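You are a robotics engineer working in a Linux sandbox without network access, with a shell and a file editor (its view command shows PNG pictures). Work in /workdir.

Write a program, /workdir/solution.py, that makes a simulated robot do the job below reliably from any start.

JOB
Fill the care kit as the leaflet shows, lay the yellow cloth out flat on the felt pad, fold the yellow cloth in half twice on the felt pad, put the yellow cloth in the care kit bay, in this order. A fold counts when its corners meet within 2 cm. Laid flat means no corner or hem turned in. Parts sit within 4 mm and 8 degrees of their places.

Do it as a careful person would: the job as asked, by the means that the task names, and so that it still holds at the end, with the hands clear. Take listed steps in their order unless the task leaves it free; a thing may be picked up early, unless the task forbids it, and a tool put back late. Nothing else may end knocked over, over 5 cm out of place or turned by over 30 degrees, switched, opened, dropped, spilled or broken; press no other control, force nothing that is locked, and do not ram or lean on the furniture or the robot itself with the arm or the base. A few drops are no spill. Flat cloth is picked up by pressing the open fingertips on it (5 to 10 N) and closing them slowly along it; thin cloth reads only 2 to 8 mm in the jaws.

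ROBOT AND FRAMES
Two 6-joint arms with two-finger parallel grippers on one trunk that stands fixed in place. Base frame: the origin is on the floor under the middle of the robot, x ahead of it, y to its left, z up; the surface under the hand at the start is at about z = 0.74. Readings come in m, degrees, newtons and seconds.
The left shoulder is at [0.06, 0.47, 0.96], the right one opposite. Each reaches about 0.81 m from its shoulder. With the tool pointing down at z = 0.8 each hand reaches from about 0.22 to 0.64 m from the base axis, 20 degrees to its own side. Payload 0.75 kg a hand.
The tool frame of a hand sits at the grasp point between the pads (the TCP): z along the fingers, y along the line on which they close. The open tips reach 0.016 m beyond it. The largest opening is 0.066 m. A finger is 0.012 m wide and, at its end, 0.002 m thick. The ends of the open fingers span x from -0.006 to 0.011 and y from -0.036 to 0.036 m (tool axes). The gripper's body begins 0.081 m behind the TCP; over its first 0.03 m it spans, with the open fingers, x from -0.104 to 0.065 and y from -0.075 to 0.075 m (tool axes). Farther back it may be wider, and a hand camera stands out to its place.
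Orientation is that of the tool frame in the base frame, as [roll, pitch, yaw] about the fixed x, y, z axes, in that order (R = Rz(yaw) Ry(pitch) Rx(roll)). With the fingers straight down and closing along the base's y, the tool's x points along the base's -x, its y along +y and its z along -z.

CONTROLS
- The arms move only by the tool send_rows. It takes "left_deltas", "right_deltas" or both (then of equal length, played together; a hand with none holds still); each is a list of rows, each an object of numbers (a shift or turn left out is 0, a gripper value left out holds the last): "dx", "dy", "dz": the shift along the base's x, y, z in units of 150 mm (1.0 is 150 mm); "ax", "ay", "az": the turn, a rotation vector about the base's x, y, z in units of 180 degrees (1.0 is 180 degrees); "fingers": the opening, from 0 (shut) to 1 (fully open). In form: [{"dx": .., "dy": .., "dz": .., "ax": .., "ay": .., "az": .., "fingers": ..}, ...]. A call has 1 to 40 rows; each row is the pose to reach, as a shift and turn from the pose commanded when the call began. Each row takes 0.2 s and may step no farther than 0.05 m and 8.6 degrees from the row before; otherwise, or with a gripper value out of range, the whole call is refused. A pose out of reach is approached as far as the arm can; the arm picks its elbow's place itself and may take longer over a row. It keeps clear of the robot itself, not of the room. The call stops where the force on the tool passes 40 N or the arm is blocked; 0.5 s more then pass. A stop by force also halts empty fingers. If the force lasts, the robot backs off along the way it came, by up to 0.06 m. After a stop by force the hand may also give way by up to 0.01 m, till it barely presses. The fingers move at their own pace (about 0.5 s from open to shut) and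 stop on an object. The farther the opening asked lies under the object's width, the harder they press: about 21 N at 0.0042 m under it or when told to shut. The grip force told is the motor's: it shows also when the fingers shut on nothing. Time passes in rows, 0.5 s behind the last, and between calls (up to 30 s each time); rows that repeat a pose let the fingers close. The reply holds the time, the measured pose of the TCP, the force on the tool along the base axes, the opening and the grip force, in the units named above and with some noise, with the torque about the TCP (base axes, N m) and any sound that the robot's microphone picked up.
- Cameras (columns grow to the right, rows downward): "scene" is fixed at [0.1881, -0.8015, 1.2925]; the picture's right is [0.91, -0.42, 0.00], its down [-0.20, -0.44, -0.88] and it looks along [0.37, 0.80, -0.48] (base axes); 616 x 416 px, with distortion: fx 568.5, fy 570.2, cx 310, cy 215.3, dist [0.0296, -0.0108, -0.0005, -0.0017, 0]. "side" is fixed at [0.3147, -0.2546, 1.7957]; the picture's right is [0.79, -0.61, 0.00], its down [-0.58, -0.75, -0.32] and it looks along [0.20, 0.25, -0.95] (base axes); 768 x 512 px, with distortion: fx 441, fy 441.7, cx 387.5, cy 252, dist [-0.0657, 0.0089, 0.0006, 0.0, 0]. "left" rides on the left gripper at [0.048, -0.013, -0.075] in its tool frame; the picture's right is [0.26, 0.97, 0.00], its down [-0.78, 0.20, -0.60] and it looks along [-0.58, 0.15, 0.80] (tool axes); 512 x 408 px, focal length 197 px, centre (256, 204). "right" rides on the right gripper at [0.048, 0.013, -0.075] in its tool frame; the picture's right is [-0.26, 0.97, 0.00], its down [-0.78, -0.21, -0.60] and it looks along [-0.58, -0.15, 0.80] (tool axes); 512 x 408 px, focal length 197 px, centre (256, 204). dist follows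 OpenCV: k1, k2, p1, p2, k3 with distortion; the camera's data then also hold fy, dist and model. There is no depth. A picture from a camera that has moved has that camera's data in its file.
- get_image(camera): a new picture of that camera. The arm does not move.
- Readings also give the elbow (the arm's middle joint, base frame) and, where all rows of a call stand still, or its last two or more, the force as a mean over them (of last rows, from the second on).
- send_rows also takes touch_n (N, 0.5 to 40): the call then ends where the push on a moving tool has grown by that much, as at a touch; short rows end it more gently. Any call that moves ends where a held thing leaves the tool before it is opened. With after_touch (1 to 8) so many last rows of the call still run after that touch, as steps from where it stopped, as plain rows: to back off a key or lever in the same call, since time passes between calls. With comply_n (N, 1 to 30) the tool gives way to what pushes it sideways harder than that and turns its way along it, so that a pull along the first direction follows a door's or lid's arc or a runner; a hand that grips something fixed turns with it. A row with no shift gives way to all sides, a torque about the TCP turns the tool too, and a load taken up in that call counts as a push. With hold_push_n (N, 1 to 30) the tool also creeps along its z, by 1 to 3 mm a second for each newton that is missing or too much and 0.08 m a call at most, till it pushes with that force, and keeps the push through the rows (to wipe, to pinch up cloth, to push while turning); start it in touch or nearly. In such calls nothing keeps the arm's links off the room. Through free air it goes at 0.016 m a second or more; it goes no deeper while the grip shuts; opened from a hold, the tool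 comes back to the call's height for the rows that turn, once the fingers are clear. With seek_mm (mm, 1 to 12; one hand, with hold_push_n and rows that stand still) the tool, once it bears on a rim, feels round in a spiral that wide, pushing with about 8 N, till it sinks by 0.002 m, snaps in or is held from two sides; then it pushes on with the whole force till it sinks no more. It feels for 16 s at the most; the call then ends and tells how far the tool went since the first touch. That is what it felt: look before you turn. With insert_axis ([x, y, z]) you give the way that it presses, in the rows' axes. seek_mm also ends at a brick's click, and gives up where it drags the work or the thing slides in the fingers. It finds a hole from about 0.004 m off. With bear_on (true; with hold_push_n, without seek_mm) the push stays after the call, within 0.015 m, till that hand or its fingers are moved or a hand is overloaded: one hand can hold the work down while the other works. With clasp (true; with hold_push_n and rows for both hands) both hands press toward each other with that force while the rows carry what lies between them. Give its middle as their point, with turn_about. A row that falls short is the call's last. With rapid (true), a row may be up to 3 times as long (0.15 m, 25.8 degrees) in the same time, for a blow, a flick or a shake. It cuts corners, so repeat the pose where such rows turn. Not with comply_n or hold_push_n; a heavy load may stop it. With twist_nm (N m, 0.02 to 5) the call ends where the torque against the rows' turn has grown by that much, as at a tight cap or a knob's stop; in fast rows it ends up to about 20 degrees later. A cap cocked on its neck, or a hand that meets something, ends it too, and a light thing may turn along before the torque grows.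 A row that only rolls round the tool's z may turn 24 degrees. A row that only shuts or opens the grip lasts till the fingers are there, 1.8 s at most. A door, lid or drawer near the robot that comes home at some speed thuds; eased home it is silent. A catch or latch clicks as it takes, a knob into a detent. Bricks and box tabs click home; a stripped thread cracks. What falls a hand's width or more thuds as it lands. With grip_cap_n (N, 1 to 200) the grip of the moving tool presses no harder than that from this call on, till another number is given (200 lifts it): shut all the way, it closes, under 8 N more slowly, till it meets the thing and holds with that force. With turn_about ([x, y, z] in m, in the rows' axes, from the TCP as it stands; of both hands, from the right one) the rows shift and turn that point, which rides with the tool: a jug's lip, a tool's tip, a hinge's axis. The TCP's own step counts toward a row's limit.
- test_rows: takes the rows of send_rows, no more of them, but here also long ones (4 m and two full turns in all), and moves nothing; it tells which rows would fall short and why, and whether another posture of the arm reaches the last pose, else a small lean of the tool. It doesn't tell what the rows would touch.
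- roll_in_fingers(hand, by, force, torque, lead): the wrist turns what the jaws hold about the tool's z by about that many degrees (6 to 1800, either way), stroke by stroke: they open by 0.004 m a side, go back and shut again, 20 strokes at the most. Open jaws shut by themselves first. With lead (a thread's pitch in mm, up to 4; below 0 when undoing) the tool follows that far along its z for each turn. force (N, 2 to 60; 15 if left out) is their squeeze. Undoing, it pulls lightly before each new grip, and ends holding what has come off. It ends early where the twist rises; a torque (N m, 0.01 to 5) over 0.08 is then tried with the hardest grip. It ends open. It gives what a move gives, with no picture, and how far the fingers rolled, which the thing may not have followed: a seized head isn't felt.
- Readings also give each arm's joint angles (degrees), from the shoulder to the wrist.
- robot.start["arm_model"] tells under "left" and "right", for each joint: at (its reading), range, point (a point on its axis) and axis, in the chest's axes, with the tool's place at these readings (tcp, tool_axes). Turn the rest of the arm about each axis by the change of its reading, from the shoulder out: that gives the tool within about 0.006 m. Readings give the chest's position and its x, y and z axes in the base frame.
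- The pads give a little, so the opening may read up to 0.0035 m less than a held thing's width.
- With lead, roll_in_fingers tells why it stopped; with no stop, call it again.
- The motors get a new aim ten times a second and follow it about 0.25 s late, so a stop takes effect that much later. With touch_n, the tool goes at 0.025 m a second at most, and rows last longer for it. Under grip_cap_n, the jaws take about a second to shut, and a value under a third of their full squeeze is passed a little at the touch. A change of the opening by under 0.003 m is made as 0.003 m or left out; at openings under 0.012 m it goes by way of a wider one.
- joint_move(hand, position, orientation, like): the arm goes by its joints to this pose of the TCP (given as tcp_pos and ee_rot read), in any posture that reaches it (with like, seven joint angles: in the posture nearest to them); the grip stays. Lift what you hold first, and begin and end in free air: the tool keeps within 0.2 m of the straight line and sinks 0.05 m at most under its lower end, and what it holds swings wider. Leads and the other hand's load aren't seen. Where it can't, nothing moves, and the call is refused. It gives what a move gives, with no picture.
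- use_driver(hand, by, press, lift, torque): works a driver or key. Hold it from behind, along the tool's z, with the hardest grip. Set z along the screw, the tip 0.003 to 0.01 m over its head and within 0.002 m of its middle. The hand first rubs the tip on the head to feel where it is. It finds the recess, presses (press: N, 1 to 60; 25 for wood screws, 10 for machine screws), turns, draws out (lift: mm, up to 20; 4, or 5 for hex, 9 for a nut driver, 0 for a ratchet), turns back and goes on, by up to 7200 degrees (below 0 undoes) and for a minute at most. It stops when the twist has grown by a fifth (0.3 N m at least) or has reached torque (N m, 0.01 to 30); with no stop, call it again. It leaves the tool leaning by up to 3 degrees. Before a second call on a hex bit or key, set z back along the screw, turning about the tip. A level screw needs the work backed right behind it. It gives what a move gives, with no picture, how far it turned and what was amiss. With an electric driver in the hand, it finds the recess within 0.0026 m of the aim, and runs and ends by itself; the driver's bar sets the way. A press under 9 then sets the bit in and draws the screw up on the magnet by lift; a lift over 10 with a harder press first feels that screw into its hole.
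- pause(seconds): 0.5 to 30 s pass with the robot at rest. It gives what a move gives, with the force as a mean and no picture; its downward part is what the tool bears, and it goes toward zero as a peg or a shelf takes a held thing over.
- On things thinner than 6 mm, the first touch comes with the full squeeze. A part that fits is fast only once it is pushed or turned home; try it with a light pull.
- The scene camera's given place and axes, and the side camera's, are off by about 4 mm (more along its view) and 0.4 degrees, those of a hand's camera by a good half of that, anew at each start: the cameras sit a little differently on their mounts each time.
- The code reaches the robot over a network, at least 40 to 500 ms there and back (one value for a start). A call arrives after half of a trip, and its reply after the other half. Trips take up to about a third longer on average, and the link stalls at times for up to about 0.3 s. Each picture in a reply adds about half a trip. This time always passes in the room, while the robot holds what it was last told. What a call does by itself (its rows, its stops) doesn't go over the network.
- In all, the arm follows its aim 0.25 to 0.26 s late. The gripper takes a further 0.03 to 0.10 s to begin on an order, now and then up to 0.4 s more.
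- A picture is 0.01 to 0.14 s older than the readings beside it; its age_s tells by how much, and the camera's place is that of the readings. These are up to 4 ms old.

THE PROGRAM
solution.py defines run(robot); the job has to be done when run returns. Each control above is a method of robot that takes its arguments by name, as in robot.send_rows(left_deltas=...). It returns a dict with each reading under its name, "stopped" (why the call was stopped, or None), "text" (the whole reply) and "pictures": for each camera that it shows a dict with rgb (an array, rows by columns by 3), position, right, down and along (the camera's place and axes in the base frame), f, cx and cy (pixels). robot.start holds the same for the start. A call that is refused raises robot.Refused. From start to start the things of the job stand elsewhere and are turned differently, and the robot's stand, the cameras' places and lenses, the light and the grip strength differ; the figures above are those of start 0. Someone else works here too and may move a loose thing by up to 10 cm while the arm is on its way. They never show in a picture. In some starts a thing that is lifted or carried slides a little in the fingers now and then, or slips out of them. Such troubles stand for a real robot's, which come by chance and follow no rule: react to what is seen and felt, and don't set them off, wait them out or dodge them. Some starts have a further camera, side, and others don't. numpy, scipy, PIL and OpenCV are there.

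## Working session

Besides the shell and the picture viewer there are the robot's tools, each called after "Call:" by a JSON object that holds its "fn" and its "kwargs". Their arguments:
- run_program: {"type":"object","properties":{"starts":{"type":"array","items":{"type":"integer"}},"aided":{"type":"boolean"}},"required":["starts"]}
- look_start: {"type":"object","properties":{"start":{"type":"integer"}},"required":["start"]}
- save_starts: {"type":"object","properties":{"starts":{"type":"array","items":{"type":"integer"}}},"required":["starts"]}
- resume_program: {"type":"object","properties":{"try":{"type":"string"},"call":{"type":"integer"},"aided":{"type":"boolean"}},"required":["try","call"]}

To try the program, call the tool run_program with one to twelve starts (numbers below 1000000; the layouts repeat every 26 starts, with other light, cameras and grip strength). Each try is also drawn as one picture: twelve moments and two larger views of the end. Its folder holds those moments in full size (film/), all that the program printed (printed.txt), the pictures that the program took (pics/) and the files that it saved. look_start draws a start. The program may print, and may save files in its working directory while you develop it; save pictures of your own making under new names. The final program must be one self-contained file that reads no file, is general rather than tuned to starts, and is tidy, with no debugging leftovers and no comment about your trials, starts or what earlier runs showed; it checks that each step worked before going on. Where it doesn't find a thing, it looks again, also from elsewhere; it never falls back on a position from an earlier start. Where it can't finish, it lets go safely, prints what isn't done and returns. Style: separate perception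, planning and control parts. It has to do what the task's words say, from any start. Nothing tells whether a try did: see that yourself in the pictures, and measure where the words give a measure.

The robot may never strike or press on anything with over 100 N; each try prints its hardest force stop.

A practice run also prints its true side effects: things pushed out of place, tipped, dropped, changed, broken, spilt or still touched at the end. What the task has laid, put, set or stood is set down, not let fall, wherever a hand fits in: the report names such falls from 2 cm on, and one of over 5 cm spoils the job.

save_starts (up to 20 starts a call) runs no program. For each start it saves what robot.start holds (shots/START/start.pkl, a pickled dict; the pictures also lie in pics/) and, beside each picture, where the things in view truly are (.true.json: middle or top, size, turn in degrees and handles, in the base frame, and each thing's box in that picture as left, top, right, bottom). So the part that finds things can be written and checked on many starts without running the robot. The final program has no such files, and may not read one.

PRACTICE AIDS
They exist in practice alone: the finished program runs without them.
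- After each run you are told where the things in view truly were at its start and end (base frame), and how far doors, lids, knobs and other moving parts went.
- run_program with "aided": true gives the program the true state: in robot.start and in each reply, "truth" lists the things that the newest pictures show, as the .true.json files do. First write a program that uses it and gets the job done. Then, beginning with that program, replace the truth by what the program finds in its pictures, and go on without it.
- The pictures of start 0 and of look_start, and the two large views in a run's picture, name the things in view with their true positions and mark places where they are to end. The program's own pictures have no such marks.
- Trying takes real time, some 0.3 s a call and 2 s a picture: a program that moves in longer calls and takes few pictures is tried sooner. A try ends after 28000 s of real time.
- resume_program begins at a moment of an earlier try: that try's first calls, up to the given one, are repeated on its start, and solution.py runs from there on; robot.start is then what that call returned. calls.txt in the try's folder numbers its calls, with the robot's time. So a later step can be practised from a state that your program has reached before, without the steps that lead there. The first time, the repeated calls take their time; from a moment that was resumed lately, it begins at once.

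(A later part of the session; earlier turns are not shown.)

```bash
cd /workdir/dev; cat src/e_zcloth.py
```

```text
# ======================================================================================
# Control: hands that pinch the cloth, carry it and slide it
# ======================================================================================


class Pinches:
    """The hands that hold the cloth, each with its rotation relative to the cloth at its pinch."""

    HOVER = 0.07

    def __init__(self, scene, travel):
        self.scene, self.travel, self.grips = scene, travel, {}

    @property
    def obstacles(self):
        return self.scene.others("pad")

    def standing(self):
        return {arm: (arm.posture[None], np.zeros(1)) for arm in self.grips}

    def choose(self, strokes, options, *arguments):
        """For each arm a posture, and the poses of its tool along a stroke, clear of a hand that holds the cloth already."""
        ends = {arm: farthest(arm.kin, stroke) for arm, stroke in strokes.items()}
        things = self.obstacles + [Limb(arm, lower=self.HOVER - 0.02) for arm in self.grips if arm not in strokes]
        cost, postures = side_by_side(self.standing() | {arm: options(arm.kin, end, things, *arguments) for arm, end in ends.items()})
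        if not np.isfinite(cost):
            raise Mishap("the cloth is out of reach")
        LOG("  choose", round(cost, 1), [(postures[arm] / DEG).round().tolist() for arm in strokes])
        return {arm: (postures[arm], *[arm.kin.forward(postures[arm]).shifted(spot.p - ends[arm].p) for spot in stroke])
                for arm, stroke in strokes.items()}

    def hover(self, arm, tool, posture, gap):
        """Goes over a pose of the tool, and tells what is seen from there."""
        over = arm.kin.inverse(tool.raised(self.HOVER), posture, reach=0.604, margin=DEG)
        if over is None:
            raise Mishap("the cloth is out of reach")
        self.travel(arm, over, gap)
        return Cloth([self.scene.look(arm)], self.scene)

    @staticmethod
    def press(arm, tool, push):
        arm.glide(tool.raised(0.02), tool.raised(0.005), pace=0.02)
        arm.settle(tool.raised(0.005), TIPS, 0.0012, 1)
        arm.glide(tool, pace=0.01, push=-UP * push)

    @staticmethod
    def sweep(arm, start, end, gap, push):
        """Works the fingers slowly to an opening, pressed down, while the tool goes from one pose to another."""
        first, last = (arm.kin.inverse(pose, arm.posture, reach=0.6045, margin=DEG) for pose in (start, end))
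        if first is None or last is None:
            raise Mishap("the cloth is out of reach")
        gaps = np.r_[np.linspace(arm.gap, gap, int(abs(gap - arm.gap) / 0.005) + 2)[1:], gap]
        postures = first + (last - first) * ((gaps - arm.gap) / (gap - arm.gap))[:, None]
        force = (unit(end.p - start.p) * [1, 1, 0] * min(0.8 * push, 4) - UP * push)
        try:
            perform({arm: [arm.lead(posture, np.sign(last - first), force) for posture in postures]}, list(gaps))
        except Interrupted:
            arm.grip(gap)

    def pinch(self, corners, turn=0.0):
        """Pinches corners, a finger on each side of the line that halves them."""
        strokes = {arm: pinch_stroke(corner, self.scene) for arm, corner in corners.items()}
        for arm, (posture, wide, shut) in self.choose(strokes, pinch_options, turn).items():
            corner, shift = corners[arm], np.zeros(3)
            for gap, push in ((PINCH_GAP, 5), (PINCH_GAP + 0.006, 8), (PINCH_GAP + 0.012, 8)):
                seen = self.hover(arm, wide.shifted(shift), posture, gap)
                closer = seen.corner_near(corner.point + shift, 0.022) if corner.angle < np.pi else None
                if closer and closer.flaw < max(1, corner.flaw):
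                    shift = (closer.point - corner.point) * [1, 1, 0]
                elif not seen.covers(tip_of(shut) + shift, 0.006):
                    raise Mishap("the corner is no longer where it was")
                self.press(arm, wide.shifted(shift), push)
                self.sweep(arm, wide.shifted(shift), shut.shifted(shift), 0, push)
                LOG("  pinch", arm.hand, closer and round(closer.flaw, 1), TRUE(corner.point + shift), ((tip_of(arm.pose) - tip_of(shut) - shift) * 1000).round().tolist(), "gap", arm.gap)
                if self.holds(arm):
                    break
                arm.glide(arm.pose.raised(0.03))
            self.grips[arm] = strokes[arm][1].R.T @ shut.R
            self.check(arm)
        self.carry([self.now(0.025)])

    def scoop(self, cloth, spots, layers, sides=None):
        """The inner finger holds the cloth down at a spot, and the outer one sweeps the edge up against it."""
        bite = BITES[layers]
        strokes = {arm: (spot.shifted(-spot.R[:, 0] * bite / 2), spot) for arm, spot in spots.items()}
        for arm, (posture, _, tool) in self.choose(strokes, scoop_options, 2 * DEG * layers, sides).items():
            for deeper, aside in ((0, 0), (0.003, 0.006), (-0.003, -0.006), (0.002, 0), (0, 0.01)):
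                spot, gap = spots[arm].shifted(spots[arm].R[:, 1] * aside), bite + deeper + 0.009
                seen = self.hover(arm, scoop_pose(spot, tool.R, gap, 2 * DEG * layers), posture, gap)
                shift = bite + deeper - seen.depth(spot)
                if not seen.agrees(cloth, spot.p) or abs(shift) > 0.02:
                    LOG("  shift", shift, seen.agrees(cloth, spot.p))
                    raise Mishap("the cloth is no longer where it was")
                spot = spot.shifted(spot.R[:, 0] * shift)
                if self.sweep_up(arm, spot, tool.R, layers):
                    break
                self.lay_back(arm, spot)
            else:
                raise Mishap("the edge of the cloth can't be taken up")
            self.grips[arm] = spot.R.T @ tool.R

    def sweep_up(self, arm, spot, R, layers):
        """One try at scooping, and a lift. Tells whether the jaws hold the cloth, with no layer left behind."""
        gap, push = arm.gap, 5 if layers == 1 else 10
        tilts = np.full(2, LAYER * layers / gap)
        if layers > 1:
            tilts = self.feel_tilt(arm, spot, R, tilts[0], push) + np.array([-0.5, 2.4]) * DEG * layers
        wide, shut = scoop_pose(spot, R, gap, tilts[0]), scoop_pose(spot, R, 0, tilts[1])
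        arm.glide(wide, push=-UP * push) if layers > 1 else self.press(arm, wide, push)
        self.sweep(arm, wide, shut, 0, push)
        LOG("  scoop", arm.hand, (tilts / DEG).round(1), ((tip_of(arm.pose) - spot.p) * 1000).round(1), "gap", arm.gap)
        arm.glide(arm.pose.raised(0.02), pace=0.01)
        if layers == 1 or not self.holds(arm):
            LOG("  lifted", arm.gap)
            return arm.gap > 0.0013
        arm.glide(shut.shifted(spot.R @ [0.04, 0, 0.042]), pace=0.012)
        seen = Cloth([self.scene.look(arm)], self.scene)
        beside = 0.022 * np.sign(arm.pose.R[:, 0] @ spot.R[:, 1])
        LOG("  lifted", arm.gap, [int(seen.covers(spot.apply([x, beside, 0]), 0.003)) for x in np.arange(-0.035, 0.021, 0.005)]); SNAP()
        return arm.gap > 0.0013 and not seen.covers(spot.apply([0.017 - BITES[layers], beside, 0]), 0.003)

    def feel_tilt(self, arm, spot, R, guess, push):
        """The tilt at which both fingertips bear, from the hand's heights as it rests on the one and on the other."""
        poses = [scoop_pose(spot, R, arm.gap, guess + offset * DEG) for offset in (-4, 5)]
        self.press(arm, poses[0], push)
        first = arm.pose
        arm.glide(poses[1], push=-UP * push)
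        tilts = [np.arcsin(pose.R[2, 1]) * np.sign(R[:, 1] @ spot.R[:, 0]) for pose in (first, arm.pose)]
        felt = np.mean(tilts) + (tip_of(first) - tip_of(arm.pose))[2] / arm.gap
        LOG("  felt", round(felt / DEG, 1), round(guess / DEG, 1))
        return felt if abs(felt - guess) < 3 * DEG else guess

    @staticmethod
    def lay_back(arm, spot):
        """Brings what the jaws may hold back to a spot, and lets it go."""
        tool = Pose(arm.pose.R, spot.apply([-0.006, 0, 0.007]) - arm.pose.R @ TIPS)
        arm.glide(tool, pace=0.012)
        arm.grip(0.025)
        arm.glide(tool.shifted(spot.R @ [-0.008, 0, 0.035]))

    def slide(self, arm, cloth, start, end):
        """Draws the cloth along under the open fingertips."""
        stroke = [nip(self.scene.ground(point), bearing(end - start)) for point in (start, end)]
        posture, first, last = self.choose({arm: stroke}, pinch_options)[arm]
        if not self.hover(arm, first, posture, OPENING).agrees(cloth, start):
            raise Mishap("the cloth is no longer where it was")
        self.draw(arm, first, last)

    def rub(self, arm, cloth, spot, stroke):
        """Draws a spot near the edge along under the shut fingertips. Its x points away from that edge."""
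        posture, first, last = self.choose({arm: (spot, spot.shifted(stroke))}, scoop_options, 0)[arm]
        seen = self.hover(arm, first, posture, 0.03)
        shift = cloth.depth(spot) - seen.depth(spot)
        if not seen.agrees(cloth, spot.p):
            raise Mishap("the cloth is no longer where it was")
        shift = spot.R[:, 0] * (shift if abs(shift) < 0.015 else 0)
        arm.grip(0.004)
        self.draw(arm, first.shifted(shift), last.shifted(shift))

    def draw(self, arm, start, end, push=3):
        self.press(arm, start, push)
        with suppress(Interrupted):
            arm.glide(end, pace=0.01, push=-UP * push)
        PIC(arm)
        arm.glide(arm.pose.raised(0.01), arm.pose.raised(0.06))

    def now(self, rise=0.0):
        """The stop at which the hands are, or one above it."""
        return {arm: Pose(arm.pose.R @ grip.T, tip_of(arm.pose) + UP * rise) for arm, grip in self.grips.items()}

    @property
    def span(self):
        return np.linalg.norm(np.ptp([spot.p for spot in self.now().values()], axis=0))

    def stretch(self, arm, other):
        """Draws one hand away from the other till the cloth holds it back. Tells how far apart they may be."""
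        with suppress(Interrupted):
            while self.span < 0.31:
                before, away = self.span, unit(tip_of(arm.pose) - tip_of(other.pose))
                arm.glide(arm.pose.shifted(away * 0.022), pace=0.011)
                self.check(arm, other)
                if self.span < before + 0.014:
                    break
        return self.span - 0.008

    def turn(self, arm, R):
        """Turns a hand about its fingertips, as near to a rotation as it can."""
        self.move([{arm: Pose(R @ self.grips[arm].T, tip_of(arm.pose))}], ease=0.15)

    @staticmethod
    def holds(arm):
        return 0.0009 < arm.gap < 0.018

    def check(self, *arms):
        if not all(map(self.holds, arms)):
            raise Mishap("the cloth is not in the fingers")

    def move(self, stops, pace=0.025, ease=1.0):
        """Passes through stops, each a spot by arm. `ease` is how freely the hands may turn from what the spots ask for."""
        course = [{arm: arm.posture for arm in stops[0]}]
        for stop in stops:
            cost, postures = side_by_side(self.standing() | {
                arm: carry_options(arm.kin, spot, self.grips[arm], self.obstacles, course[-1][arm], ease) for arm, spot in stop.items()})
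            if not np.isfinite(cost):
                LOG("  no way", {arm.hand: spot.p.round(3) for arm, spot in stop.items()})
                raise Mishap("the cloth can't be carried there")
            course.append(postures)
        lines = [tip_line({arm: (a[arm], b[arm]) for arm in stops[0]}, pace) for a, b in zip(course, course[1:])]
        perform({arm: arm.script([posture for line in lines for posture in line[arm]]) for arm in stops[0]})

    def carry(self, stops, pace=0.025):
        self.move(stops, pace)
        self.check(*self.grips)

    def leave(self, stop):
        """Sets scooped edges down at a stop, and draws the opened fingers out from under them."""
        self.carry([stop], pace=0.012)
        for arm, spot in stop.items():
            arm.settle(Pose(arm.pose.R, spot.p - arm.pose.R @ TIPS), TIPS, 0.0015, 2)
        LOG("  leave", [((tip_of(arm.pose) - spot.p) * 1000).round().tolist() for arm, spot in stop.items()]); SNAP()
        for arm in stop:
            arm.grip(arm.gap + 0.014)
        backs = [{arm: spot.shifted(UP * rise - arm.pose.R[:, 2] * back) for arm, spot in self.now().items()} for back, rise in ((0.03, 0), (0.03, 0.05))]
        try:
            self.move(backs, pace=0.012, ease=0.3)
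        finally:
            self.grips.clear()

    def comb(self, arm, spot, gap=0.04):
        """Sets an end that is turned over down at a spot, opens the jaws ahead of it, and tips its standing edge forward."""
        def tool(opening, tilt, ahead=0.0, rise=0.0):
            return scoop_pose(spot.shifted(spot.R @ [opening + ahead, 0, rise]), R, opening, tilt * DEG)

        side = -90 * np.sign(arm.pose.R[:, 1] @ spot.R[:, 0])
        R = self.choose({arm: (spot, spot.shifted(0.075 * spot.R[:, 0]))}, scoop_options, 0, {arm.kin: [side]})[arm][1].R
        arm.glide(tool(arm.gap, -20), pace=0.012)
        arm.settle(tool(arm.gap, -20), TIPS, 0.0015, 2)
        self.check(arm)
        gaps = np.linspace(arm.gap, gap, 6)[1:]
        postures = [arm.posture_for(tool(opening, tilt), arm.posture) for opening, tilt in zip(gaps, (-10, -3, 2, 4, 4))]
        perform({arm: arm.script(postures)}, [*gaps, gap, gap])
        del self.grips[arm]
        arm.glide(tool(gap, 4, 0.008, 0.01), tool(gap, 4, 0.025, 0.016), tool(gap, 4, 0.055, 0.01), pace=0.008)
        arm.glide(arm.pose.raised(0.04))
        PIC(arm)

    def smooth(self, arm, corner, outward, layers=1, push=3):
        """One finger holds the top layer down while the other strokes it out to a corner."""
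        spot = nip(self.scene.ground(corner - outward * 0.064) + UP * 0.0013 * (layers - 1), bearing(outward))
        posture, tool, _ = self.choose({arm: (spot, spot.shifted(0.06 * outward))}, scoop_options, 0)[arm]
        shut, wide = (scoop_pose(spot.shifted(outward * gap), tool.R, gap, tilt * DEG) for gap, tilt in ((0.006, 8), (0.062, 2)))
        self.hover(arm, shut, posture, 0.006)
        self.press(arm, shut, push)
        self.sweep(arm, shut, wide, 0.062, push)
        PIC(arm)
        arm.glide(arm.pose.raised(0.01), arm.pose.raised(0.05))

    def release(self, *arms, gap=PINCH_GAP + 0.004, push=3):
        """Presses the pinches down and draws them out smooth as the fingers open; then lifts the hands."""
        for arm in arms:
            spot = self.now()[arm]
            down = arm.pose.shifted(self.scene.ground(spot.p) - spot.p)
            with suppress(Mishap):
                if push:
                    arm.glide(down, pace=0.01, push=-UP * push)
                    self.sweep(arm, down, down.shifted(-heading_vector(spot.yaw) * gap / 2), gap, push)
            if arm.gap < gap / 2:
                arm.grip(gap)
        with suppress(Mishap):
            if arms:
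                self.move([{arm: self.now(rise)[arm] for arm in arms} for rise in (0.012, 0.08)])
        for arm in arms:
            del self.grips[arm]


def PIC(arm):
    pass


def TRUE(point):
    pass
```

```bash
cd /workdir/dev; cat src/c_sight.py; cat m_all.py; cat cz.py; cat src/h_run.py
```

```text
# ======================================================================================
# Perception: the cloth's silhouette and its corners
# ======================================================================================

CELL = 0.001
CELLS = np.stack(np.meshgrid(np.arange(0.12, 0.80, CELL), np.arange(-0.45, 0.72, CELL), [TABLE]), -1)[:, :, 0]


def bearing(vector):
    return np.arctan2(vector[1], vector[0])


def fit_line(points):
    """A point of the line through points, its direction from the first to the last, and their largest distance from it."""
    middle = points.mean(0)
    along = np.linalg.svd(points - middle, full_matrices=False)[2][0]
    along *= np.sign(along @ (points[-1] - points[0]))
    return middle, along, np.abs(np.cross(points - middle, along)[:, 2]).max()


@dataclass
class Corner:
    """A corner of the silhouette, with the directions and straight lengths of the two edges that leave it.

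    Its flaw is under 1 where it looks like a corner of the cloth that lies open."""

    point: np.ndarray
    edges: np.ndarray
    lengths: np.ndarray
    angle: float
    flaw: float

    @staticmethod
    def straight(point, inward):
        """A point of an edge, taken as a corner."""
        return Corner(point, np.array([inward, inward]), np.zeros(2), np.pi, np.inf)

    @property
    def inward(self):
        return unit(self.edges.sum(0))


class Cloth:
    """The largest yellow patch in some views, as it lies on the table. `cut` marks where its outline is out of sight."""

    def __init__(self, views, scene):
        cells = scene.ground(CELLS) + UP * 0.002
        total, weight = 0, 1e-6
        for view in views:
            tray = np.zeros_like(view.clear)
            view.paint(tray, scene.things["tray"].pose.apply(TRAY.corners), 1, margin=1)
            yellow = np.where(tray > 0, view.yellowness(np.inf) - 0.28, view.yellowness(150) - 0.22)
            trust = np.minimum(cv2.distanceTransform(view.clear.astype(np.uint8), cv2.DIST_L2, 3) / 20, 1) ** 2
            laid = sample(np.dstack([yellow, trust]), view.project(cells))
            total, weight = total + laid[..., 0] * laid[..., 1], weight + laid[..., 1]
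        self.unseen = ndimage.binary_dilation(weight < 1e-3, iterations=3)
        patch = cv2.morphologyEx((total / weight > 0.001).astype(np.uint8), cv2.MORPH_OPEN, np.ones((3, 3)))
        contours = cv2.findContours(patch, cv2.RETR_EXTERNAL, cv2.CHAIN_APPROX_NONE)[0]
        contour = max(contours, key=cv2.contourArea, default=np.zeros((1, 1, 2), np.int32))
        self.area = (cv2.contourArea(contour) + len(contour) / 2) * CELL ** 2
        self.patch = cv2.drawContours(np.zeros_like(patch), [contour], 0, 1, -1)
        self.found, self.corners = self.area > 0.03 ** 2, []
        if self.found:
            self.middle = cells[self.patch > 0].mean(0)
            self._trace(contour[::-1, 0])
            self.corners = [corner for corner in map(self._corner, self._bends()) if corner]

    def _trace(self, contour):
        """The outline, anticlockwise, in steps of one cell."""
        points = ndimage.gaussian_filter1d(CELLS[contour[:, 1], contour[:, 0]], 1.2, axis=0, mode="wrap")
        way = np.r_[0, np.cumsum(np.linalg.norm(np.diff(points, axis=0), axis=1))]
        steps = np.arange(0, way[-1], CELL)
        self.outline = np.stack([np.interp(steps, way, values) for values in points.T], -1)
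        self.cut = np.interp(steps, way, self.unseen[contour[:, 1], contour[:, 0]]) > 0

    def _bends(self):
        before, after = self.outline - np.roll(self.outline, 14, 0), np.roll(self.outline, -14, 0) - self.outline
        turn = np.arctan2(np.cross(before, after)[:, 2], (before * after).sum(1))
        return np.flatnonzero((turn > 35 * DEG) & (turn == ndimage.maximum_filter1d(turn, 31, mode="wrap")))

    def _corner(self, index):
        arms = [(index + way * np.arange(300)) % len(self.outline) for way in (1, -1)]
        if any(self.cut[arm[:20]].any() for arm in arms):
            return None
        middles, edges, wobbles = map(np.array, zip(*[fit_line(self.outline[arm[6:30]]) for arm in arms]))
        angle = np.arccos(np.clip(edges[0] @ edges[1], -1, 1))
        meeting = middles[0] + edges[0] * np.linalg.lstsq((edges * [[1], [-1]]).T, middles[1] - middles[0], rcond=None)[0][0]
        tip = self.outline[index]
        blunt = np.linalg.norm(self.outline - meeting, axis=1).min()
        lengths = []
        for arm, middle, edge in zip(arms, middles, edges):
            offsets = self.outline[arm[6:]] - middle
            astray = (np.abs(np.cross(offsets, edge)[:, 2]) > 0.003 + 0.12 * np.abs(offsets @ edge)) | self.cut[arm[6:]]
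            lengths.append((6 + np.argmax(np.r_[astray, True])) * CELL)
        flaw = max(abs(angle - np.pi / 2) / (18 * DEG), blunt / 0.005, wobbles.max() / 0.0022)
        return Corner(meeting if blunt < 0.004 else tip, edges, np.array(lengths), angle, flaw)

    def covers(self, point, within):
        """Whether the cloth lies near a point, as far as that can be seen."""
        near = np.linalg.norm((CELLS - point)[..., :2], axis=-1) < within
        return bool(self.patch[near].any() or self.unseen[near].any())

    def depth(self, spot):
        """How far back along its x the outline lies from a pose; infinite where that isn't seen."""
        points = spot.local(self.outline[~self.cut]) if self.found else np.zeros((0, 3))
        return -min(points[np.abs(points[:, 1]) < 0.004, 0], default=-np.inf)

    def corner_near(self, point, within):
        """The least flawed corner near a point, or None."""
        near = [corner for corner in self.corners if np.hypot(*(corner.point - point)[:2]) < within]
        return min(near, key=lambda corner: corner.flaw + np.hypot(*(corner.point - point)[:2]) / within, default=None)

    def tip(self, direction):
        """What sticks out farthest in a direction, as a corner."""
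        point = self.outline[np.argmax(np.where(self.cut, -np.inf, self.outline @ direction))]
        return self.corner_near(point, 0.02) or Corner.straight(point, -direction)

    def squared(self, corner, frame):
        """Where two edges along a frame's axes meet, going by their parts beyond a corner's tip, which may be curled."""
        points, meeting = frame.local(self.outline[~self.cut]), frame.local(corner.point)
        offsets = np.abs(points - meeting)
        for across, along in ((0, 1), (1, 0)):
            edge = (np.abs(offsets[:, along] - 0.043) < 0.018) & (offsets[:, across] < 0.024)
            if edge.sum() > 10:
                meeting[across] = np.median(points[edge, across])
        return frame.apply(meeting)

    def box(self):
        """The least rectangle round it: the pose of its middle, turned by 45 degrees at most, and its sides."""
        centre, _, angle = cv2.minAreaRect(self.outline[:, :2].astype(np.float32))
        pose = upright(*centre, self.middle[2], wrap(angle * DEG, np.pi / 2))
        return pose, np.ptp(pose.local(self.outline), axis=0)[:2]

    def quadrangle(self):
        """Its near right, far right, far left and near left corner."""
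        return [self.tip(heading_vector(self.box()[0].yaw + turn * DEG)) for turn in (-135, -45, 45, 135)]

    def rectangle(self):
        """The points of its quadrangle, squared."""
        return [self.squared(corner, self.box()[0]) for corner in self.quadrangle()]

    def worst_corner(self):
        """The corner of its quadrangle that lies farthest from its place, and that place, going by the other three.

        The axes of that pose run along the hems, outward."""
        corners = self.quadrangle()
        points = np.array([corner.point for corner in corners])
        hems = np.linalg.norm(points - np.roll(points, 1, 0), axis=1)
        diagonals = np.linalg.norm(points - np.roll(points, 2, 0), axis=1)
        faults = np.abs(hems - 0.276) + np.abs(np.roll(hems, -1) - 0.276) + np.abs(diagonals - 0.39)
        worst = np.argmax(faults + [0.012 * min(corner.flaw, 2.5) for corner in corners])
        _, before, opposite, after = np.roll(points, -worst, 0)
        yaw = bearing(unit(before - opposite) + unit(after - opposite)) - np.pi / 4
        return corners[worst], upright(*(opposite + rot_z(yaw) @ [0.277, 0.277, 0]), yaw)

    def nearest(self, point):
        return self.outline[np.argmin(np.linalg.norm(self.outline - point, axis=1))]

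    def beyond(self, pose, half):
        """How far it sticks out of a rectangle."""
        return (np.abs(pose.local(self.outline)[:, :2]) - half).max()

    def is_flat(self, share, hem, flaw):
        """Whether it covers a share of its full area, with no hem shorter and no corner more flawed than given."""
        corners = self.quadrangle()
        return self.area > share * CLOTH_SIDE ** 2 and all(
            corner.flaw < flaw and np.linalg.norm(corner.point - last.point) > hem for corner, last in zip(corners, np.roll(corners, 1)))

    def folds(self):
        """How often it is neatly folded in half, the first crease lying across; None if it lies otherwise."""
        corners, sides = self.quadrangle(), self.box()[1] / CLOTH_SIDE
        area = self.area / CLOTH_SIDE ** 2
        LOG("shape", round(area, 3), (sides * 280).round(), [round(1000 * np.linalg.norm(a.point - b.point)) for a, b in zip(corners, corners[1:] + corners)], round(area / sides.prod(), 2), [round(float(corner.flaw), 1) for corner in corners], [TRUE(corner.point) and TRUE(corner.point)[:2] for corner in corners], REL())
        if self.is_flat(0.93, 0.258, 1.6) or self.is_flat(0.965, 0.258, 2.1):
            return 0
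        for folds, nominal in ((1, [0.5, 1]), (2, [0.5, 0.5])):
            if np.abs(sides - nominal).max() < 0.075 and area > 0.83 * sides.prod():
                return folds
        return None

    def agrees(self, earlier, point):
        """Whether what is seen of the outline around a point lies where it lay."""
        seen = self.outline[~self.cut & (np.hypot(*(self.outline - point).T[:2]) < 0.14)][::4] if self.found else []
        return len(seen) > 10 and np.percentile(cdist(seen, earlier.outline[::4]).min(1), 70) < 0.012


def REL():
    pass


def table_edge(view):
    """How near to the robot the table is seen to reach."""
    bare = sample((view.likelihood("table") > 10) * view.clear, view.project(CELLS))
    wide = np.flatnonzero((bare > 0.5).sum(0) * CELL > 0.2)
    return CELLS[0, wide[0], 0] if len(wide) else np.inf
import sys; sys.path.insert(0,'/workdir/dev')
import cz
from cz import *
STATE['real']=1500; STATE['grace']=300
FULL=(78,80,85,92)
def body(J,W,r):
    K=J.K=KitWork(J); full=START in FULL
    J.survey() if full else quick_survey(J)
    LOG('survey done',r.last['clock'],r.n)
    try:
        if full: K.fill(); cz.parts_report(); LOG('FILLED',J.clock,[p.name for p in K.missing])
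        W.finish()
        if full: K.fill()
        for a in J.arms: J.park(a)
    finally:
        print('missing',full and [p.name for p in K.missing],'stage',W.stage,W.stowed); r.get_image(camera='scene'); cz.parts_report()
run=main(body)
"""cloth pipeline helpers (development only)"""
import sys; sys.path.insert(0,'/workdir/dev')
import lib
from lib import *
from rec import *
import traceback,ck,time,os
START=int(os.getcwd().split('start')[-1]) if 'start' in os.getcwd() else -1
STATE={}
def truth():
    r=STATE['r']; t=r.truth.get('yellow cloth')
    return t
def corners(): return np.array(truth()['own_corners'])
def SHOW(c,views,size=300,half=.21):
    r=STATE['r']; v=views[-1]
    m=c.middle if c.found else v.on_level(np.array([256,115.]),FELT)
    g=np.stack(np.meshgrid(np.linspace(m[1]+half,m[1]-half,size),np.linspace(m[0]+half,m[0]-half,size)),-1)[...,::-1]; g=np.dstack([g,np.full((size,size),FELT)])
    im=np.clip(sample(v.rgb,v.project(g))*.85,0,255).astype(np.uint8).copy()
    px=lambda p:tuple(np.round([(m[1]+half-p[1])/2/half*(size-1),(m[0]+half-p[0])/2/half*(size-1)]).astype(int).tolist())
    if c.found:
        for p in c.outline[c.cut][::4]: cv2.circle(im,px(p),0,(255,0,255),-1)
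        for k in c.corners:
            if k.flaw<2.5: cv2.putText(im,f'{k.flaw:.1f}',px(k.point-k.inward*.02+[-.005,.015,0]),0,.4,(0,255,0) if k.flaw<1 else (255,255,255),1)
    t=truth()
    if t:
        for k in corners(): cv2.circle(im,px(k),2,(255,0,0),-1)
    cv2.putText(im,f"{r.n} {r.tag} {c.area/.0784:.2f} {t and t['lies_open']}",(2,12),0,.42,(255,60,60),1)
    cv2.imwrite(f'show_{r.n:04d}.png',im[...,::-1])
lib.SHOW=SHOW
def TRUE(p):
    if not truth(): return None
    d=p-corners(); d=d[np.argmin(np.linalg.norm(d,axis=1))]; return (d*1000).round().astype(int).tolist()
lib.TRUE=TRUE
def wrapped(cls,name):
    f=getattr(cls,name)
    def g(s,*a,**k):
        r=STATE['r']; r.tag=name; lib.LOG(f'[{r.n}] t={r.last["clock"]:.0f} {name}'); return f(s,*a,**k)
    setattr(cls,name,g)
for n in 'mend lower_hem take_lowest take_apex take_neighbour lay_flat slide fold_once fold_again put_down stow'.split():
    if hasattr(ClothWork,n): wrapped(ClothWork,n)
def main(body,run=None,n=None):
    def run_(robot):
        r=STATE['r']=Rec(robot)
        if isinstance(run,list): J=ck.load(r,*ck.find(robot.start,run))
        elif run: J=ck.load(r,run,n)
        else: J=Job(r)
        if not hasattr(J,'W'): J.W=ClothWork(J)
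        STATE['J']=J
        try: body(J,J.W,r)
        except TimeUp: print('time up')
        except Exception: print(traceback.format_exc()[-500:])
        ck.save(J,r); r.done()
    return run_
def quick_survey(J):
    tray = J.find_landmark("tray", J.right, [(0.53, -0.08), (0.5, 0.1), (0.55, -0.3)])
    for view in ((0.28, 60, 0), (0.30, -50, 20), (0.33, 0, 40)): J.look_at(J.right, tray, *view)
    for view in ((0.32, 0, 15), (0.30, -40, 35)): J.look_at(J.left, tray, *view)
    pad = J.find_landmark("pad", J.left, [(0.55, tray[1] + 0.32), (0.55, 0.4), (0.5, 0.15)])
    views=[J.look_at(J.left, pad, *view) for view in ((0.30, 60, 0), (0.30, -60, 10), (0.33, 20, 30))]
    J.scene.find("leaflet", views)
def spread(groups=None):
    K=corners(); D=cdist(K,K); return np.sort(D[np.triu_indices(4,1)]*1000).round().astype(int).tolist()
def rel():
    K=corners(); return ((K-K[0])*1000).round().astype(int).tolist(), round(float(K[0,2]),3), spread()
lib.REL=lambda: truth() and (truth()["lies_open"],*rel()[::2])
def close(J,W,r,tag,at,d=.2):
    r.tag=tag; W.view(J.left,np.array(at),d)
class TimeUp(Exception): pass
def late(extra=0):
    if time.time()-STATE['r'].t0>STATE.get('real',1500)+extra: LOG('TIME',lib.REL()); raise TimeUp()
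_step=ClothWork.step
def step(s):
    ck.save(s.job,STATE['r']); late(0 if s.stage is None else STATE.get('grace',100)); _step(s)
    if s.stowed: LOG('DONE',s.job.clock,lib.REL())
ClothWork.step=step
_lay=ClothWork.lay
def lay(s,*a):
    late(); return _lay(s,*a)
ClothWork.lay=lay
def snap():
    r=STATE['r']; t=r.tag; r.tag='snap'; r.get_image(camera='scene'); r.tag=t
    if truth(): LOG('  snap',[(tip_of(a.pose)*1000).round().tolist() for a in STATE['J'].arms],(corners()*1000).round().astype(int).tolist(),r.last['left_finger_gap'],r.last['right_finger_gap'])
lib.SNAP=snap
_st=Pinches.stretch
def _stretch(s,*a):
    v=_st(s,*a); lib.LOG('  span',round(v,3)); return v
Pinches.stretch=_stretch
def in_tray(name):
    r=STATE['r']; t=r.truth.get(name); T=r.truth.get('care kit tray')
    if not t or not T: return None
    p=[p for p in PARTS if p.name==name][0]; d=upright(*T['centre'][:2],TABLE,(T['yaw']+90)*DEG).local([*t['centre'][:2],t['foot_top_z'][0]])-p.seat.p
    return (d*1000).round().astype(int).tolist(),t['tilt'],round(float(wrap((t['yaw']-T['yaw']-90)*DEG-p.turn,p.symmetry)/DEG)) if p.symmetry else 0
lib.PEEK=lambda arm,part: LOG('  true',in_tray(part.name))
def parts_report(): LOG('PARTS',[in_tray(p.name) for p in PARTS])
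_at=KitWork.attempt
def _attempt(s,action,*a):
    r=STATE['r']; r.tag=a[0].name if a else action.__name__
    late(100)
    LOG(f'[{r.n}] t={r.last["clock"]:.0f} {r.tag}'); _at(s,action,*a)
KitWork.attempt=_attempt
def pic(arm):
    r=STATE['r']; t=r.tag; r.tag='snap'; r.get_image(camera=arm.hand); r.tag=t
    if truth(): LOG('  pic',(tip_of(arm.pose)*1000).round().tolist(),(corners()*1000).round().astype(int).tolist(),arm.gap)
lib.PIC=pic


# ======================================================================================
# The job as a whole
# ======================================================================================


def run(robot):
    job = Job(robot)
    kit, cloth = KitWork(job), ClothWork(job)
    try:
        job.survey()
        kit.fill()
        cloth.finish()
        kit.fill()
    except Mishap as mishap:
        print(f"Given up: {mishap}.")
    for arm in job.arms:
        with suppress(Mishap):
            job.park(arm)
    undone = [f"the {part.name} is not in its pocket" for part in kit.missing]
    undone += ["the cloth does not lie folded twice in the bay"] * (not cloth.stowed)
    print("Not done: " + "; ".join(undone) + "." if undone else "Done.")
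```

```bash
cd /workdir/dev; cat src/f_job.py; cat cs.py; cat rs.sh; cat m_r.py
```

```text
# ======================================================================================
# The job: getting about, and the survey
# ======================================================================================


class Job:
    """The two arms and the scene, shared by the work on the parts and on the cloth."""

    def __init__(self, robot):
        self.link = Link(robot)
        self.calibration = Calibration(("left", "right"), Scene.LANDMARKS)
        self.left, self.right = self.arms = [Arm(self.link, hand, self.calibration) for hand in ("left", "right")]
        self.scene = Scene(self.link, self.calibration)
        self.parked = set()

    @property
    def clock(self):
        return self.link.readings["clock"]

    def other(self, arm):
        return self.left if arm is self.right else self.right

    def obstacles(self, arm):
        return self.scene.others() + [Limb(self.other(arm))]

    def travel(self, arm, posture, gap=None):
        """Swings an arm to a posture, and sets its opening. The other one makes way if it has to, and can.

        A waist that has turned inward lags by its backlash till it is eased."""
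        other = self.other(arm)
        if other.gap > 0.02 and clearance(arm.kin, np.linspace(arm.posture, posture, 12)[3:], OPENING, [Limb(other)]).min() < 0.01:
            self.park(other)
        self.parked.discard(arm)
        inward = posture[0] > arm.posture[0] + 2 * DEG
        for stop in route(arm.kin, arm.posture, posture, self.obstacles(arm), arm.held):
            arm.swing(stop)
        if inward or (gap is not None and abs(gap - arm.gap) > 0.0015):
            arm.grip(gap)

    def park(self, arm):
        if arm not in self.parked:
            pose = Pose(tool_rotation(0, 15 * DEG), np.array([0.38, arm.kin.shoulder[1], 1.0]))
            for stop in route(arm.kin, arm.posture, arm.posture_for(pose, Kinematics.EASY), self.obstacles(arm), arm.held):
                arm.swing(stop)
            self.parked.add(arm)

    def look_at(self, arm, target, distance, turn=0, lean=5, alone=True):
        if alone:
            self.park(self.other(arm))
        posture = viewpoint(arm, np.array(target), distance, turn * DEG, lean * DEG, self.obstacles(arm))
        if posture is None:
            raise Mishap("there is no place to look from")
        self.travel(arm, posture, None if arm.held else OPENING)
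        return self.look(arm)

    def look(self, arm):
        """A view past what the hand holds."""
        view = self.scene.look(arm)
        for part in arm.load:
            view.paint(view.clear, part.pose.apply(part.shape.corners), 0, margin=4)
        return view

    def find_landmark(self, name, arm, targets):
        for turn, target in itertools.product((0, 40), targets):
            if self.scene.find_landmark(name, arm, self.look_at(arm, [*target, TABLE], 0.38, turn)):
                return self.scene.things[name].pose.p
        raise Mishap(f"the {name} is not found")

    def find_tray(self):
        """Makes sure of the tray's place, and looks for it if it is no longer there."""
        known = self.scene.things.get("tray")
        if not known or not self.look_at(self.right, known.pose.p, 0.34).registered["tray"]:
            targets = [known.pose.p[:2]] if known else []
            tray = self.find_landmark("tray", self.right, targets + [(0.53, -0.08), (0.5, 0.1), (0.55, -0.3)])
            self.look_at(self.right, tray, 0.28, 60, 0)
        return self.scene.things["tray"].pose.p

    def survey(self):
        """Finds the tray, the pad and the leaflet, and calibrates each arm by views of them from unlike postures."""
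        self.find_tray()
        for arm, *view in ((self.right, 0.30, -50, 20), (self.right, 0.33, 0, 40), (self.left, 0.32, 0, 15), (self.left, 0.30, -40, 35)):
            if self.look_at(arm, self.scene.things["tray"].pose.p, *view).registered["tray"] is False:
                self.find_tray()
        y = self.scene.things["tray"].pose.p[1]
        pad = self.find_landmark("pad", self.left, [(0.55, y + 0.32), (0.55, 0.4), (0.5, 0.15)])
        views = [self.look_at(self.left, pad, *view) for view in ((0.30, 60, 0), (0.30, -60, 10), (0.33, 20, 30))]
        self.scene.find("leaflet", views + [self.look_at(self.right, [0.66, pad[1] - 0.3, TABLE], 0.33, 10, 20)])


# ======================================================================================
# The job: the parts
# ======================================================================================


class KitWork:
    """Brings the parts into their pockets, by one step at a time that the state of things asks for."""

    def __init__(self, job):
        self.job, self.scene, self.arms = job, job.scene, job.arms
        self.unsure = True              # whether things may have moved since they were looked for
        self.missed = set()             # the parts that have once not been where they were seen
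        self.strays = set()             # the parts that no longer stand as they were put out
        self.pulled = np.zeros(3)       # how far the tray has been drawn in
        self.grasp = self.nominal = self.relay = None
        self.deliveries = 0

    @property
    def tray(self):
        return self.scene.things["tray"].pose

    @property
    def missing(self):
        return [part for part in PARTS if part.name not in self.scene.riders]

    @property
    def loose(self):
        return self.scene.others("tray", *self.scene.riders)

    @property
    def holder(self):
        return next((arm for arm in self.arms if arm.held), None)

    def fill(self):
        """Takes the parts in the leaflet's order. One that can't be brought in is tried again after the others."""
        for _ in range(3):
            for part in self.missing:
                for turn in range(24):
                    if part not in self.missing or (turn > 14 and not self.holder):
                        break
                    self.attempt(self.step, part)
                if self.holder:
                    raise Mishap(f"the {part.name} can't be put down")
            for _ in range(3):
                if np.linalg.norm(self.pulled) > 0.04:
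                    self.attempt(self.push_tray_back)
            self.attempt(self.inspect)
            if not self.missing:
                break

    def attempt(self, action, *arguments):
        try:
            action(*arguments)
        except Mishap as mishap:
            LOG("MISHAP", mishap)
            self.unsure = True
            for arm in self.arms:
                if arm.lost:
                    arm.held = None
                    LOG("  lost at", arm.pose.p.round(3))
                with suppress(Mishap):
                    if lowest(arm.pose, arm.held) < CLEAR_HEIGHT - 0.01:
                        arm.rise()

    def step(self, part):
        if self.unsure:
            self.look_around(part)
        elif self.holder:
            self.deliver(part)
        elif part.name not in self.scene.things:
            raise Mishap(f"the {part.name} is not found")
        elif (shift := plan_tray_shift(self.arms, self.missing, self.tray, self.loose)).any():
            self.shift_tray(shift)
        else:
            self.pick(part)

    # ---- looking

    def look_around(self, wanted):
        """Finds the tray and the loose things anew. A wanted part that isn't where the parts were put out is sought all over."""
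        job, scene = self.job, self.scene
        x, y, _ = job.find_tray()
        views = [job.look_at(job.right, [x + ahead, y + aside, TABLE], 0.30, turn)
                 for ahead, aside, turn in ((-0.07, -0.2, 0), (0.1, -0.15, 50), (0.15, -0.22, 0), (0.18, -0.04, 0))]
        parts = [part for part in self.missing if not (self.holder and part is wanted)]
        for part in parts:
            scene.things.pop(part.name, None)
        tidy = [part for part in parts if part.name not in self.strays]
        sticks = [part for part in tidy if part.swatch]
        if scene.find("stick block", views) and sticks:
            block = scene.things["stick block"].middle
            scene.find_sticks(sticks, [job.look_at(job.right, block, 0.2, 0, 0), job.look_at(job.right, block, 0.2, 70, 0)])
        scene.find_apart([part.name for part in tidy if not part.swatch], views)
        for part in parts:
            if part.name not in scene.things:
                scene.find(part.name, views, fallen=True)
        for arm, ahead, aside in ((job.right, 0, 0), (job.right, -0.2, -0.05), (job.right, -0.05, -0.38), (job.right, 0.2, 0),
                                  (job.left, -0.1, 0.2), (job.left, 0.1, 0.3)):
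            if wanted in parts and wanted.name not in scene.things:
                scene.find(wanted.name, [job.look_at(arm, [x + ahead, y + aside, TABLE], 0.28, turn) for turn in (0, 50)], fallen=True)
        self.unsure = False

    def look_down(self, arm):
        """Makes sure, before a hand goes down, that the things in sight have not been moved."""
        view = self.job.look(arm)
        names = [name for name, thing in self.scene.things.items()
                 if name not in ("pad", "leaflet") and self.scene.from_tray(thing.middle) > 0]
        moved = [name for name in names if self.scene.misses(view, name)] + ["tray"] * (view.registered["tray"] is False)
        if moved:
            raise Mishap(f"the {moved[0]} is no longer where it was")

    def inspect(self):
        """Looks, from two sides if need be, whether the parts stand in their pockets. One that doesn't is missing again."""
        self.job.find_tray()
        doubtful = list(self.scene.riders)
        for turn in (0, 50):
            if doubtful:
                view = self.job.look_at(self.job.right, self.tray.apply([0.09, 0, TRAY_HEIGHT]), 0.22, turn, 15)
                doubtful = [name for name in doubtful if not self.scene.stands(name, view)]
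        for name in doubtful:
            LOG("  NOT SEATED", name)
            del self.scene.riders[name]
            self.strays.add(name)

    def check_hold(self, arm, afresh=False):
        if arm.lost:
            raise Mishap("the part has slipped out of the fingers")
        arm.held = self.scene.fit_held(arm, self.scene.look(arm), afresh)

    # ---- carrying

    def approach(self, arm, pose, near, gap=None):
        self.job.park(self.job.other(arm))
        self.job.travel(arm, arm.posture_for(aloft(arm, pose), near), gap)
        self.look_down(arm)

    def pick(self, part):
        planned = self.scene.things[part.name].pose
        plan = plan_carry(self.arms, part, planned, self.tray @ part.seat, self.scene.others(part.name))
        if plan is None:
            raise Mishap(f"no way is found to take the {part.name} to its pocket")
        (grasp, self.relay), self.deliveries = plan, 0
        LOG("pick", part.name, grasp.arm.hand, *grasp.hold[1:], round(grasp.cost, 1), self.relay and self.relay.p.round(2))
        arm, self.grasp, self.nominal = grasp.arm, grasp, grasp.tool.inverse() @ planned
        hover = hover_pose(arm.kin, grasp, self.scene.others())
        self.approach(arm, hover, grasp.posture, grasp.gap)
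        arm.glide(hover)
        if not self.scene.refine(part.name, self.scene.look(arm)):
            (self.strays if part.name in self.missed else self.missed).add(part.name)
            raise Mishap(f"the {part.name} is no longer where it was")
        tool = self.scene.things[part.name].pose @ self.nominal.inverse()
        arm.glide(tool.raised(0.02), tool, pace=0.015)
        arm.settle(tool, PADS, tolerance=0.0008, tries=2)
        arm.grip(0)
        LOG(f"  gripped {arm.gap * 1000:.1f} of {grasp.width * 1000:.1f}")
        if abs(arm.gap - grasp.width + 0.0015) > 0.003:
            arm.grip(grasp.gap)
            raise Mishap(f"the {part.name} is not in the fingers")
        turn, shift = tool.step_to(arm.pose).reshape(2, 3) @ tool.R
        arm.held = Thing(part.shape, Pose(rot_exp(turn * [1, 1, 0]), shift * [1, 0, 1]).inverse() @ self.nominal)
        del self.scene.things[part.name]
        self.strays.add(part.name)
        arm.rise()
        self.check_hold(arm, afresh=True)

    def deliver(self, part):
        """Puts the held part in its pocket; else, or if that has failed before, it is stood on the table."""
        things, self.deliveries = self.scene.others(), self.deliveries + 1
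        if self.relay:
            place = self.deliveries == 1 and plan_place(self.grasp, part, [self.relay], things, PICK_SPARE)
        elif place := self.deliveries < 3 and plan_place(self.grasp, part, [self.tray @ part.seat], things, PLACE_SPARE):
            return self.insert(part, place)
        place = place or plan_place(self.grasp, part, free_spots([self.holder], part, things, 6), things, PICK_SPARE)
        if not place:
            raise Mishap(f"there is no room to put the {part.name} down")
        self.stand(part, place)

    def stand(self, part, grasp):
        arm, spot = grasp.arm, grasp.tool @ self.nominal
        LOG("  stand", spot.p.round(3))
        self.approach(arm, spot @ arm.held.pose.inverse(), grasp.posture)
        self.check_hold(arm)
        tool = spot @ arm.held.pose.inverse()
        arm.glide(tool.raised(0.02), tool.raised(0.008))
        arm.glide(tool.raised(-0.002), pace=0.004)
        self.let_go(arm, grasp)
        self.scene.put(part.name, spot)

    def let_go(self, arm, grasp):
        if arm.lost:
            raise Mishap("the part has slipped out of the fingers")
        arm.grip(grasp.gap)
        arm.held = None
        arm.rise()

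    def insert(self, part, grasp):
        """Feels for the pocket by light touches round where it is seen, and lowers the part to its floor."""
        arm, depth = grasp.arm, TRAY_HEIGHT - part.pocket.bottom
        seat = self.tray.inverse() @ grasp.tool @ self.nominal

        def tool(height, aside=0.0):
            return (self.tray @ seat).shifted(UP * (depth + height) + aside) @ arm.held.pose.inverse()

        def sunk():
            return TABLE + TRAY_HEIGHT - arm.load[0].pose.p[2]

        self.approach(arm, tool(0), grasp.posture)
        self.check_hold(arm)
        for touches in (range(4), range(4, 10), range(10, 16)):
            arm.glide(tool(0.02))
            self.check_hold(arm)
            for touch in touches:
                aside = 0.0008 * np.sqrt(touch) * heading_vector(2.4 * touch)
                arm.glide(tool(0.004, aside), pace=0.01)
                arm.settle(tool(0.003, aside), arm.held.pose.p)
                before = self.foot(arm, seat); touch or PEEK(arm, part)
                arm.glide(tool(-0.005, aside), pace=0.004)
                LOG("  touch", touch, before[:2], self.foot(arm, seat)[:2], round(sunk() * 1000, 1))
                if sunk() > 0.002:
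                    arm.glide(tool(-depth - 0.0005), pace=0.004)
                    LOG("  floor", self.foot(arm, seat))
                if sunk() > max(0.006, depth - 0.006) or arm.lost:
                    return self.leave_in_tray(part, grasp, seat)
        raise Mishap(f"the {part.name} doesn't go into its pocket")

    def leave_in_tray(self, part, grasp, seat):
        self.job.calibration.loosen("tray", [0.2 * DEG, 0.0007, 0.0007])
        grasp.arm.grip(grasp.gap)
        grasp.arm.held = None
        grasp.arm.rise()
        self.scene.riders[part.name] = seat
        if not self.scene.stands(part.name, self.scene.look(grasp.arm)):
            self.inspect()

    def foot(self, arm, seat):
        return ((self.tray.local((arm.pose @ arm.held.pose).p) - seat.p) * 1000).round(1)

    # ---- sliding the tray

    def push_tray_back(self):
        self.job.find_tray()
        shift = unit(self.pulled) * 0.015 - self.pulled
        if tray_can_slide(self.tray, shift, self.loose):
            self.shift_tray(shift)

    def shift_tray(self, shift):
        """Takes the tray by its near wall, in line with its middle, and slides it."""
        before, things = self.tray, self.scene.others("tray", "pad")
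        way = before.R.T @ shift
        wall = nip([-0.146, np.clip(-0.16 * way[1] / way[0], -0.055, 0.055), TRAY_HEIGHT / 2], 0)
        ends = [before @ wall, (before @ wall).shifted(shift)]
        options = [(cost, arm, posture) for arm in self.arms
                   for posture, cost in zip(*scoop_options(arm.kin, farthest(arm.kin, ends), things, 0, skews=[0]))]
        if not options:
            raise Mishap("the tray is out of reach")
        _, arm, posture = min(options, key=lambda option: option[0])
        LOG("shift", shift.round(3), arm.hand, (posture / DEG).round())
        R = arm.kin.forward(posture).R
        self.approach(arm, Pose(R, ends[0].p - R @ TIPS), posture, 0.035)
        tool = Pose(R, (self.tray @ wall).p - R @ TIPS)
        arm.glide(tool.raised(0.025), tool, pace=0.015)
        arm.settle(tool, TIPS, tolerance=0.001, tries=2)
        try:
            arm.grip(0)
            LOG("  wall", arm.gap)
            if not 0.003 < arm.gap < 0.011:
                raise Mishap("the tray is not in the fingers")
            arm.glide(tool.shifted(shift), pace=0.006)
        finally:
            arm.grip(0.03)
        arm.rise()
        self.job.calibration.place("tray", before.shifted(shift))
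        self.job.find_tray()
        self.pulled += self.tray.p - before.p
        LOG("  moved", ((self.tray.p - before.p) * 1000).round(), round((self.tray.yaw - before.yaw) / DEG, 1))


def PEEK(arm, part):
    pass
"""cs.py RUN [starts]: one compact line a start, for the cloth"""
import sys,glob,re
for d in sorted(glob.glob(f'/workdir/runs/{int(sys.argv[1]):03d}_*')):
    s=d.split('start')[1]
    if len(sys.argv)>2 and s not in sys.argv[2].split(','): continue
    L=open(d+'/log.txt').read().split('\n'); k=[i for i,l in enumerate(L) if l.startswith(('FILLED','survey done'))]; out=[]
    for l in L[k[-1] if k else 0:]:
        if m:=re.match(r'\[(\d+)\] t=(\d+) (\w+)',l):
            if m[3] not in('lower_hem','put_down'): out.append(m[1]+':'+m[3].replace('take_','').replace('neighbour','nb').replace('lowest','lo').replace('lay_',''))
        elif m:=re.match(r'shape ([\d.]+) \[(.*?)\]',l):
            sp=re.findall(r'\[([\d, ]+)\]\)$',l); sp=sp and list(map(int,sp[0].split(',')))
            out.append(f"<{float(m[1]):.2f}"+(f" {sp[0]},{sp[1]},{sp[5]}" if sp and float(m[1])<.55 and sp!=[40,89,98,149,181,181] else '')+'>')
        elif l.startswith('MISHAP'): out.append('!'+l[7:45])
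        elif l.startswith('  mend True'): out.append('rub')
        elif l.startswith('  spread'): out.append(l.split()[-1][0])
        elif l.startswith(('DONE','TIME','FILLED')): out.append(l[:12])
        elif 'STOPPED' in l and 'force' in l: out.append('FORCE')
    print('==',s,' '.join(out))
#!/bin/bash
# the newest run: its log in short, and its pictures
cd /workdir/dev; date +%T; d=$(ls -d ../runs/* | tail -1); grep -v "reg \|^lane\|^ck " $d/log.txt | sed -E 's/\[\[0, 0, 0\].*\]\], /  /; s/\[\[-?[0-9]+, -?[0-9]+\], [^(]*\(/(/; s/\.0([],])/\1/g; s/, /,/g' | cut -c1-${3:-170}; n=$(basename $d | sed 's/_start/_/'); PYTHONPATH=.:$PYTHONPATH python shows.py $n:0-2000 ${1:-5} ${2:-300}
import sys; sys.path.insert(0,'/workdir/dev')
from cz import *
STATE['real']=900
def body(J,W,r):
    W.mends=[]; W.effort=0
    for i in range(5):
        c=W.look(W.around,.4); f=c.folds()
        if i==4 or c.is_flat(.96,.263,1.2): break
        try: W.mend(c)
        except Mishap as m: LOG('MISHAP',m)
        r.tag='x'
run=main(body,[('113_start65',105),('113_start70',440),('113_start53',103)])
```

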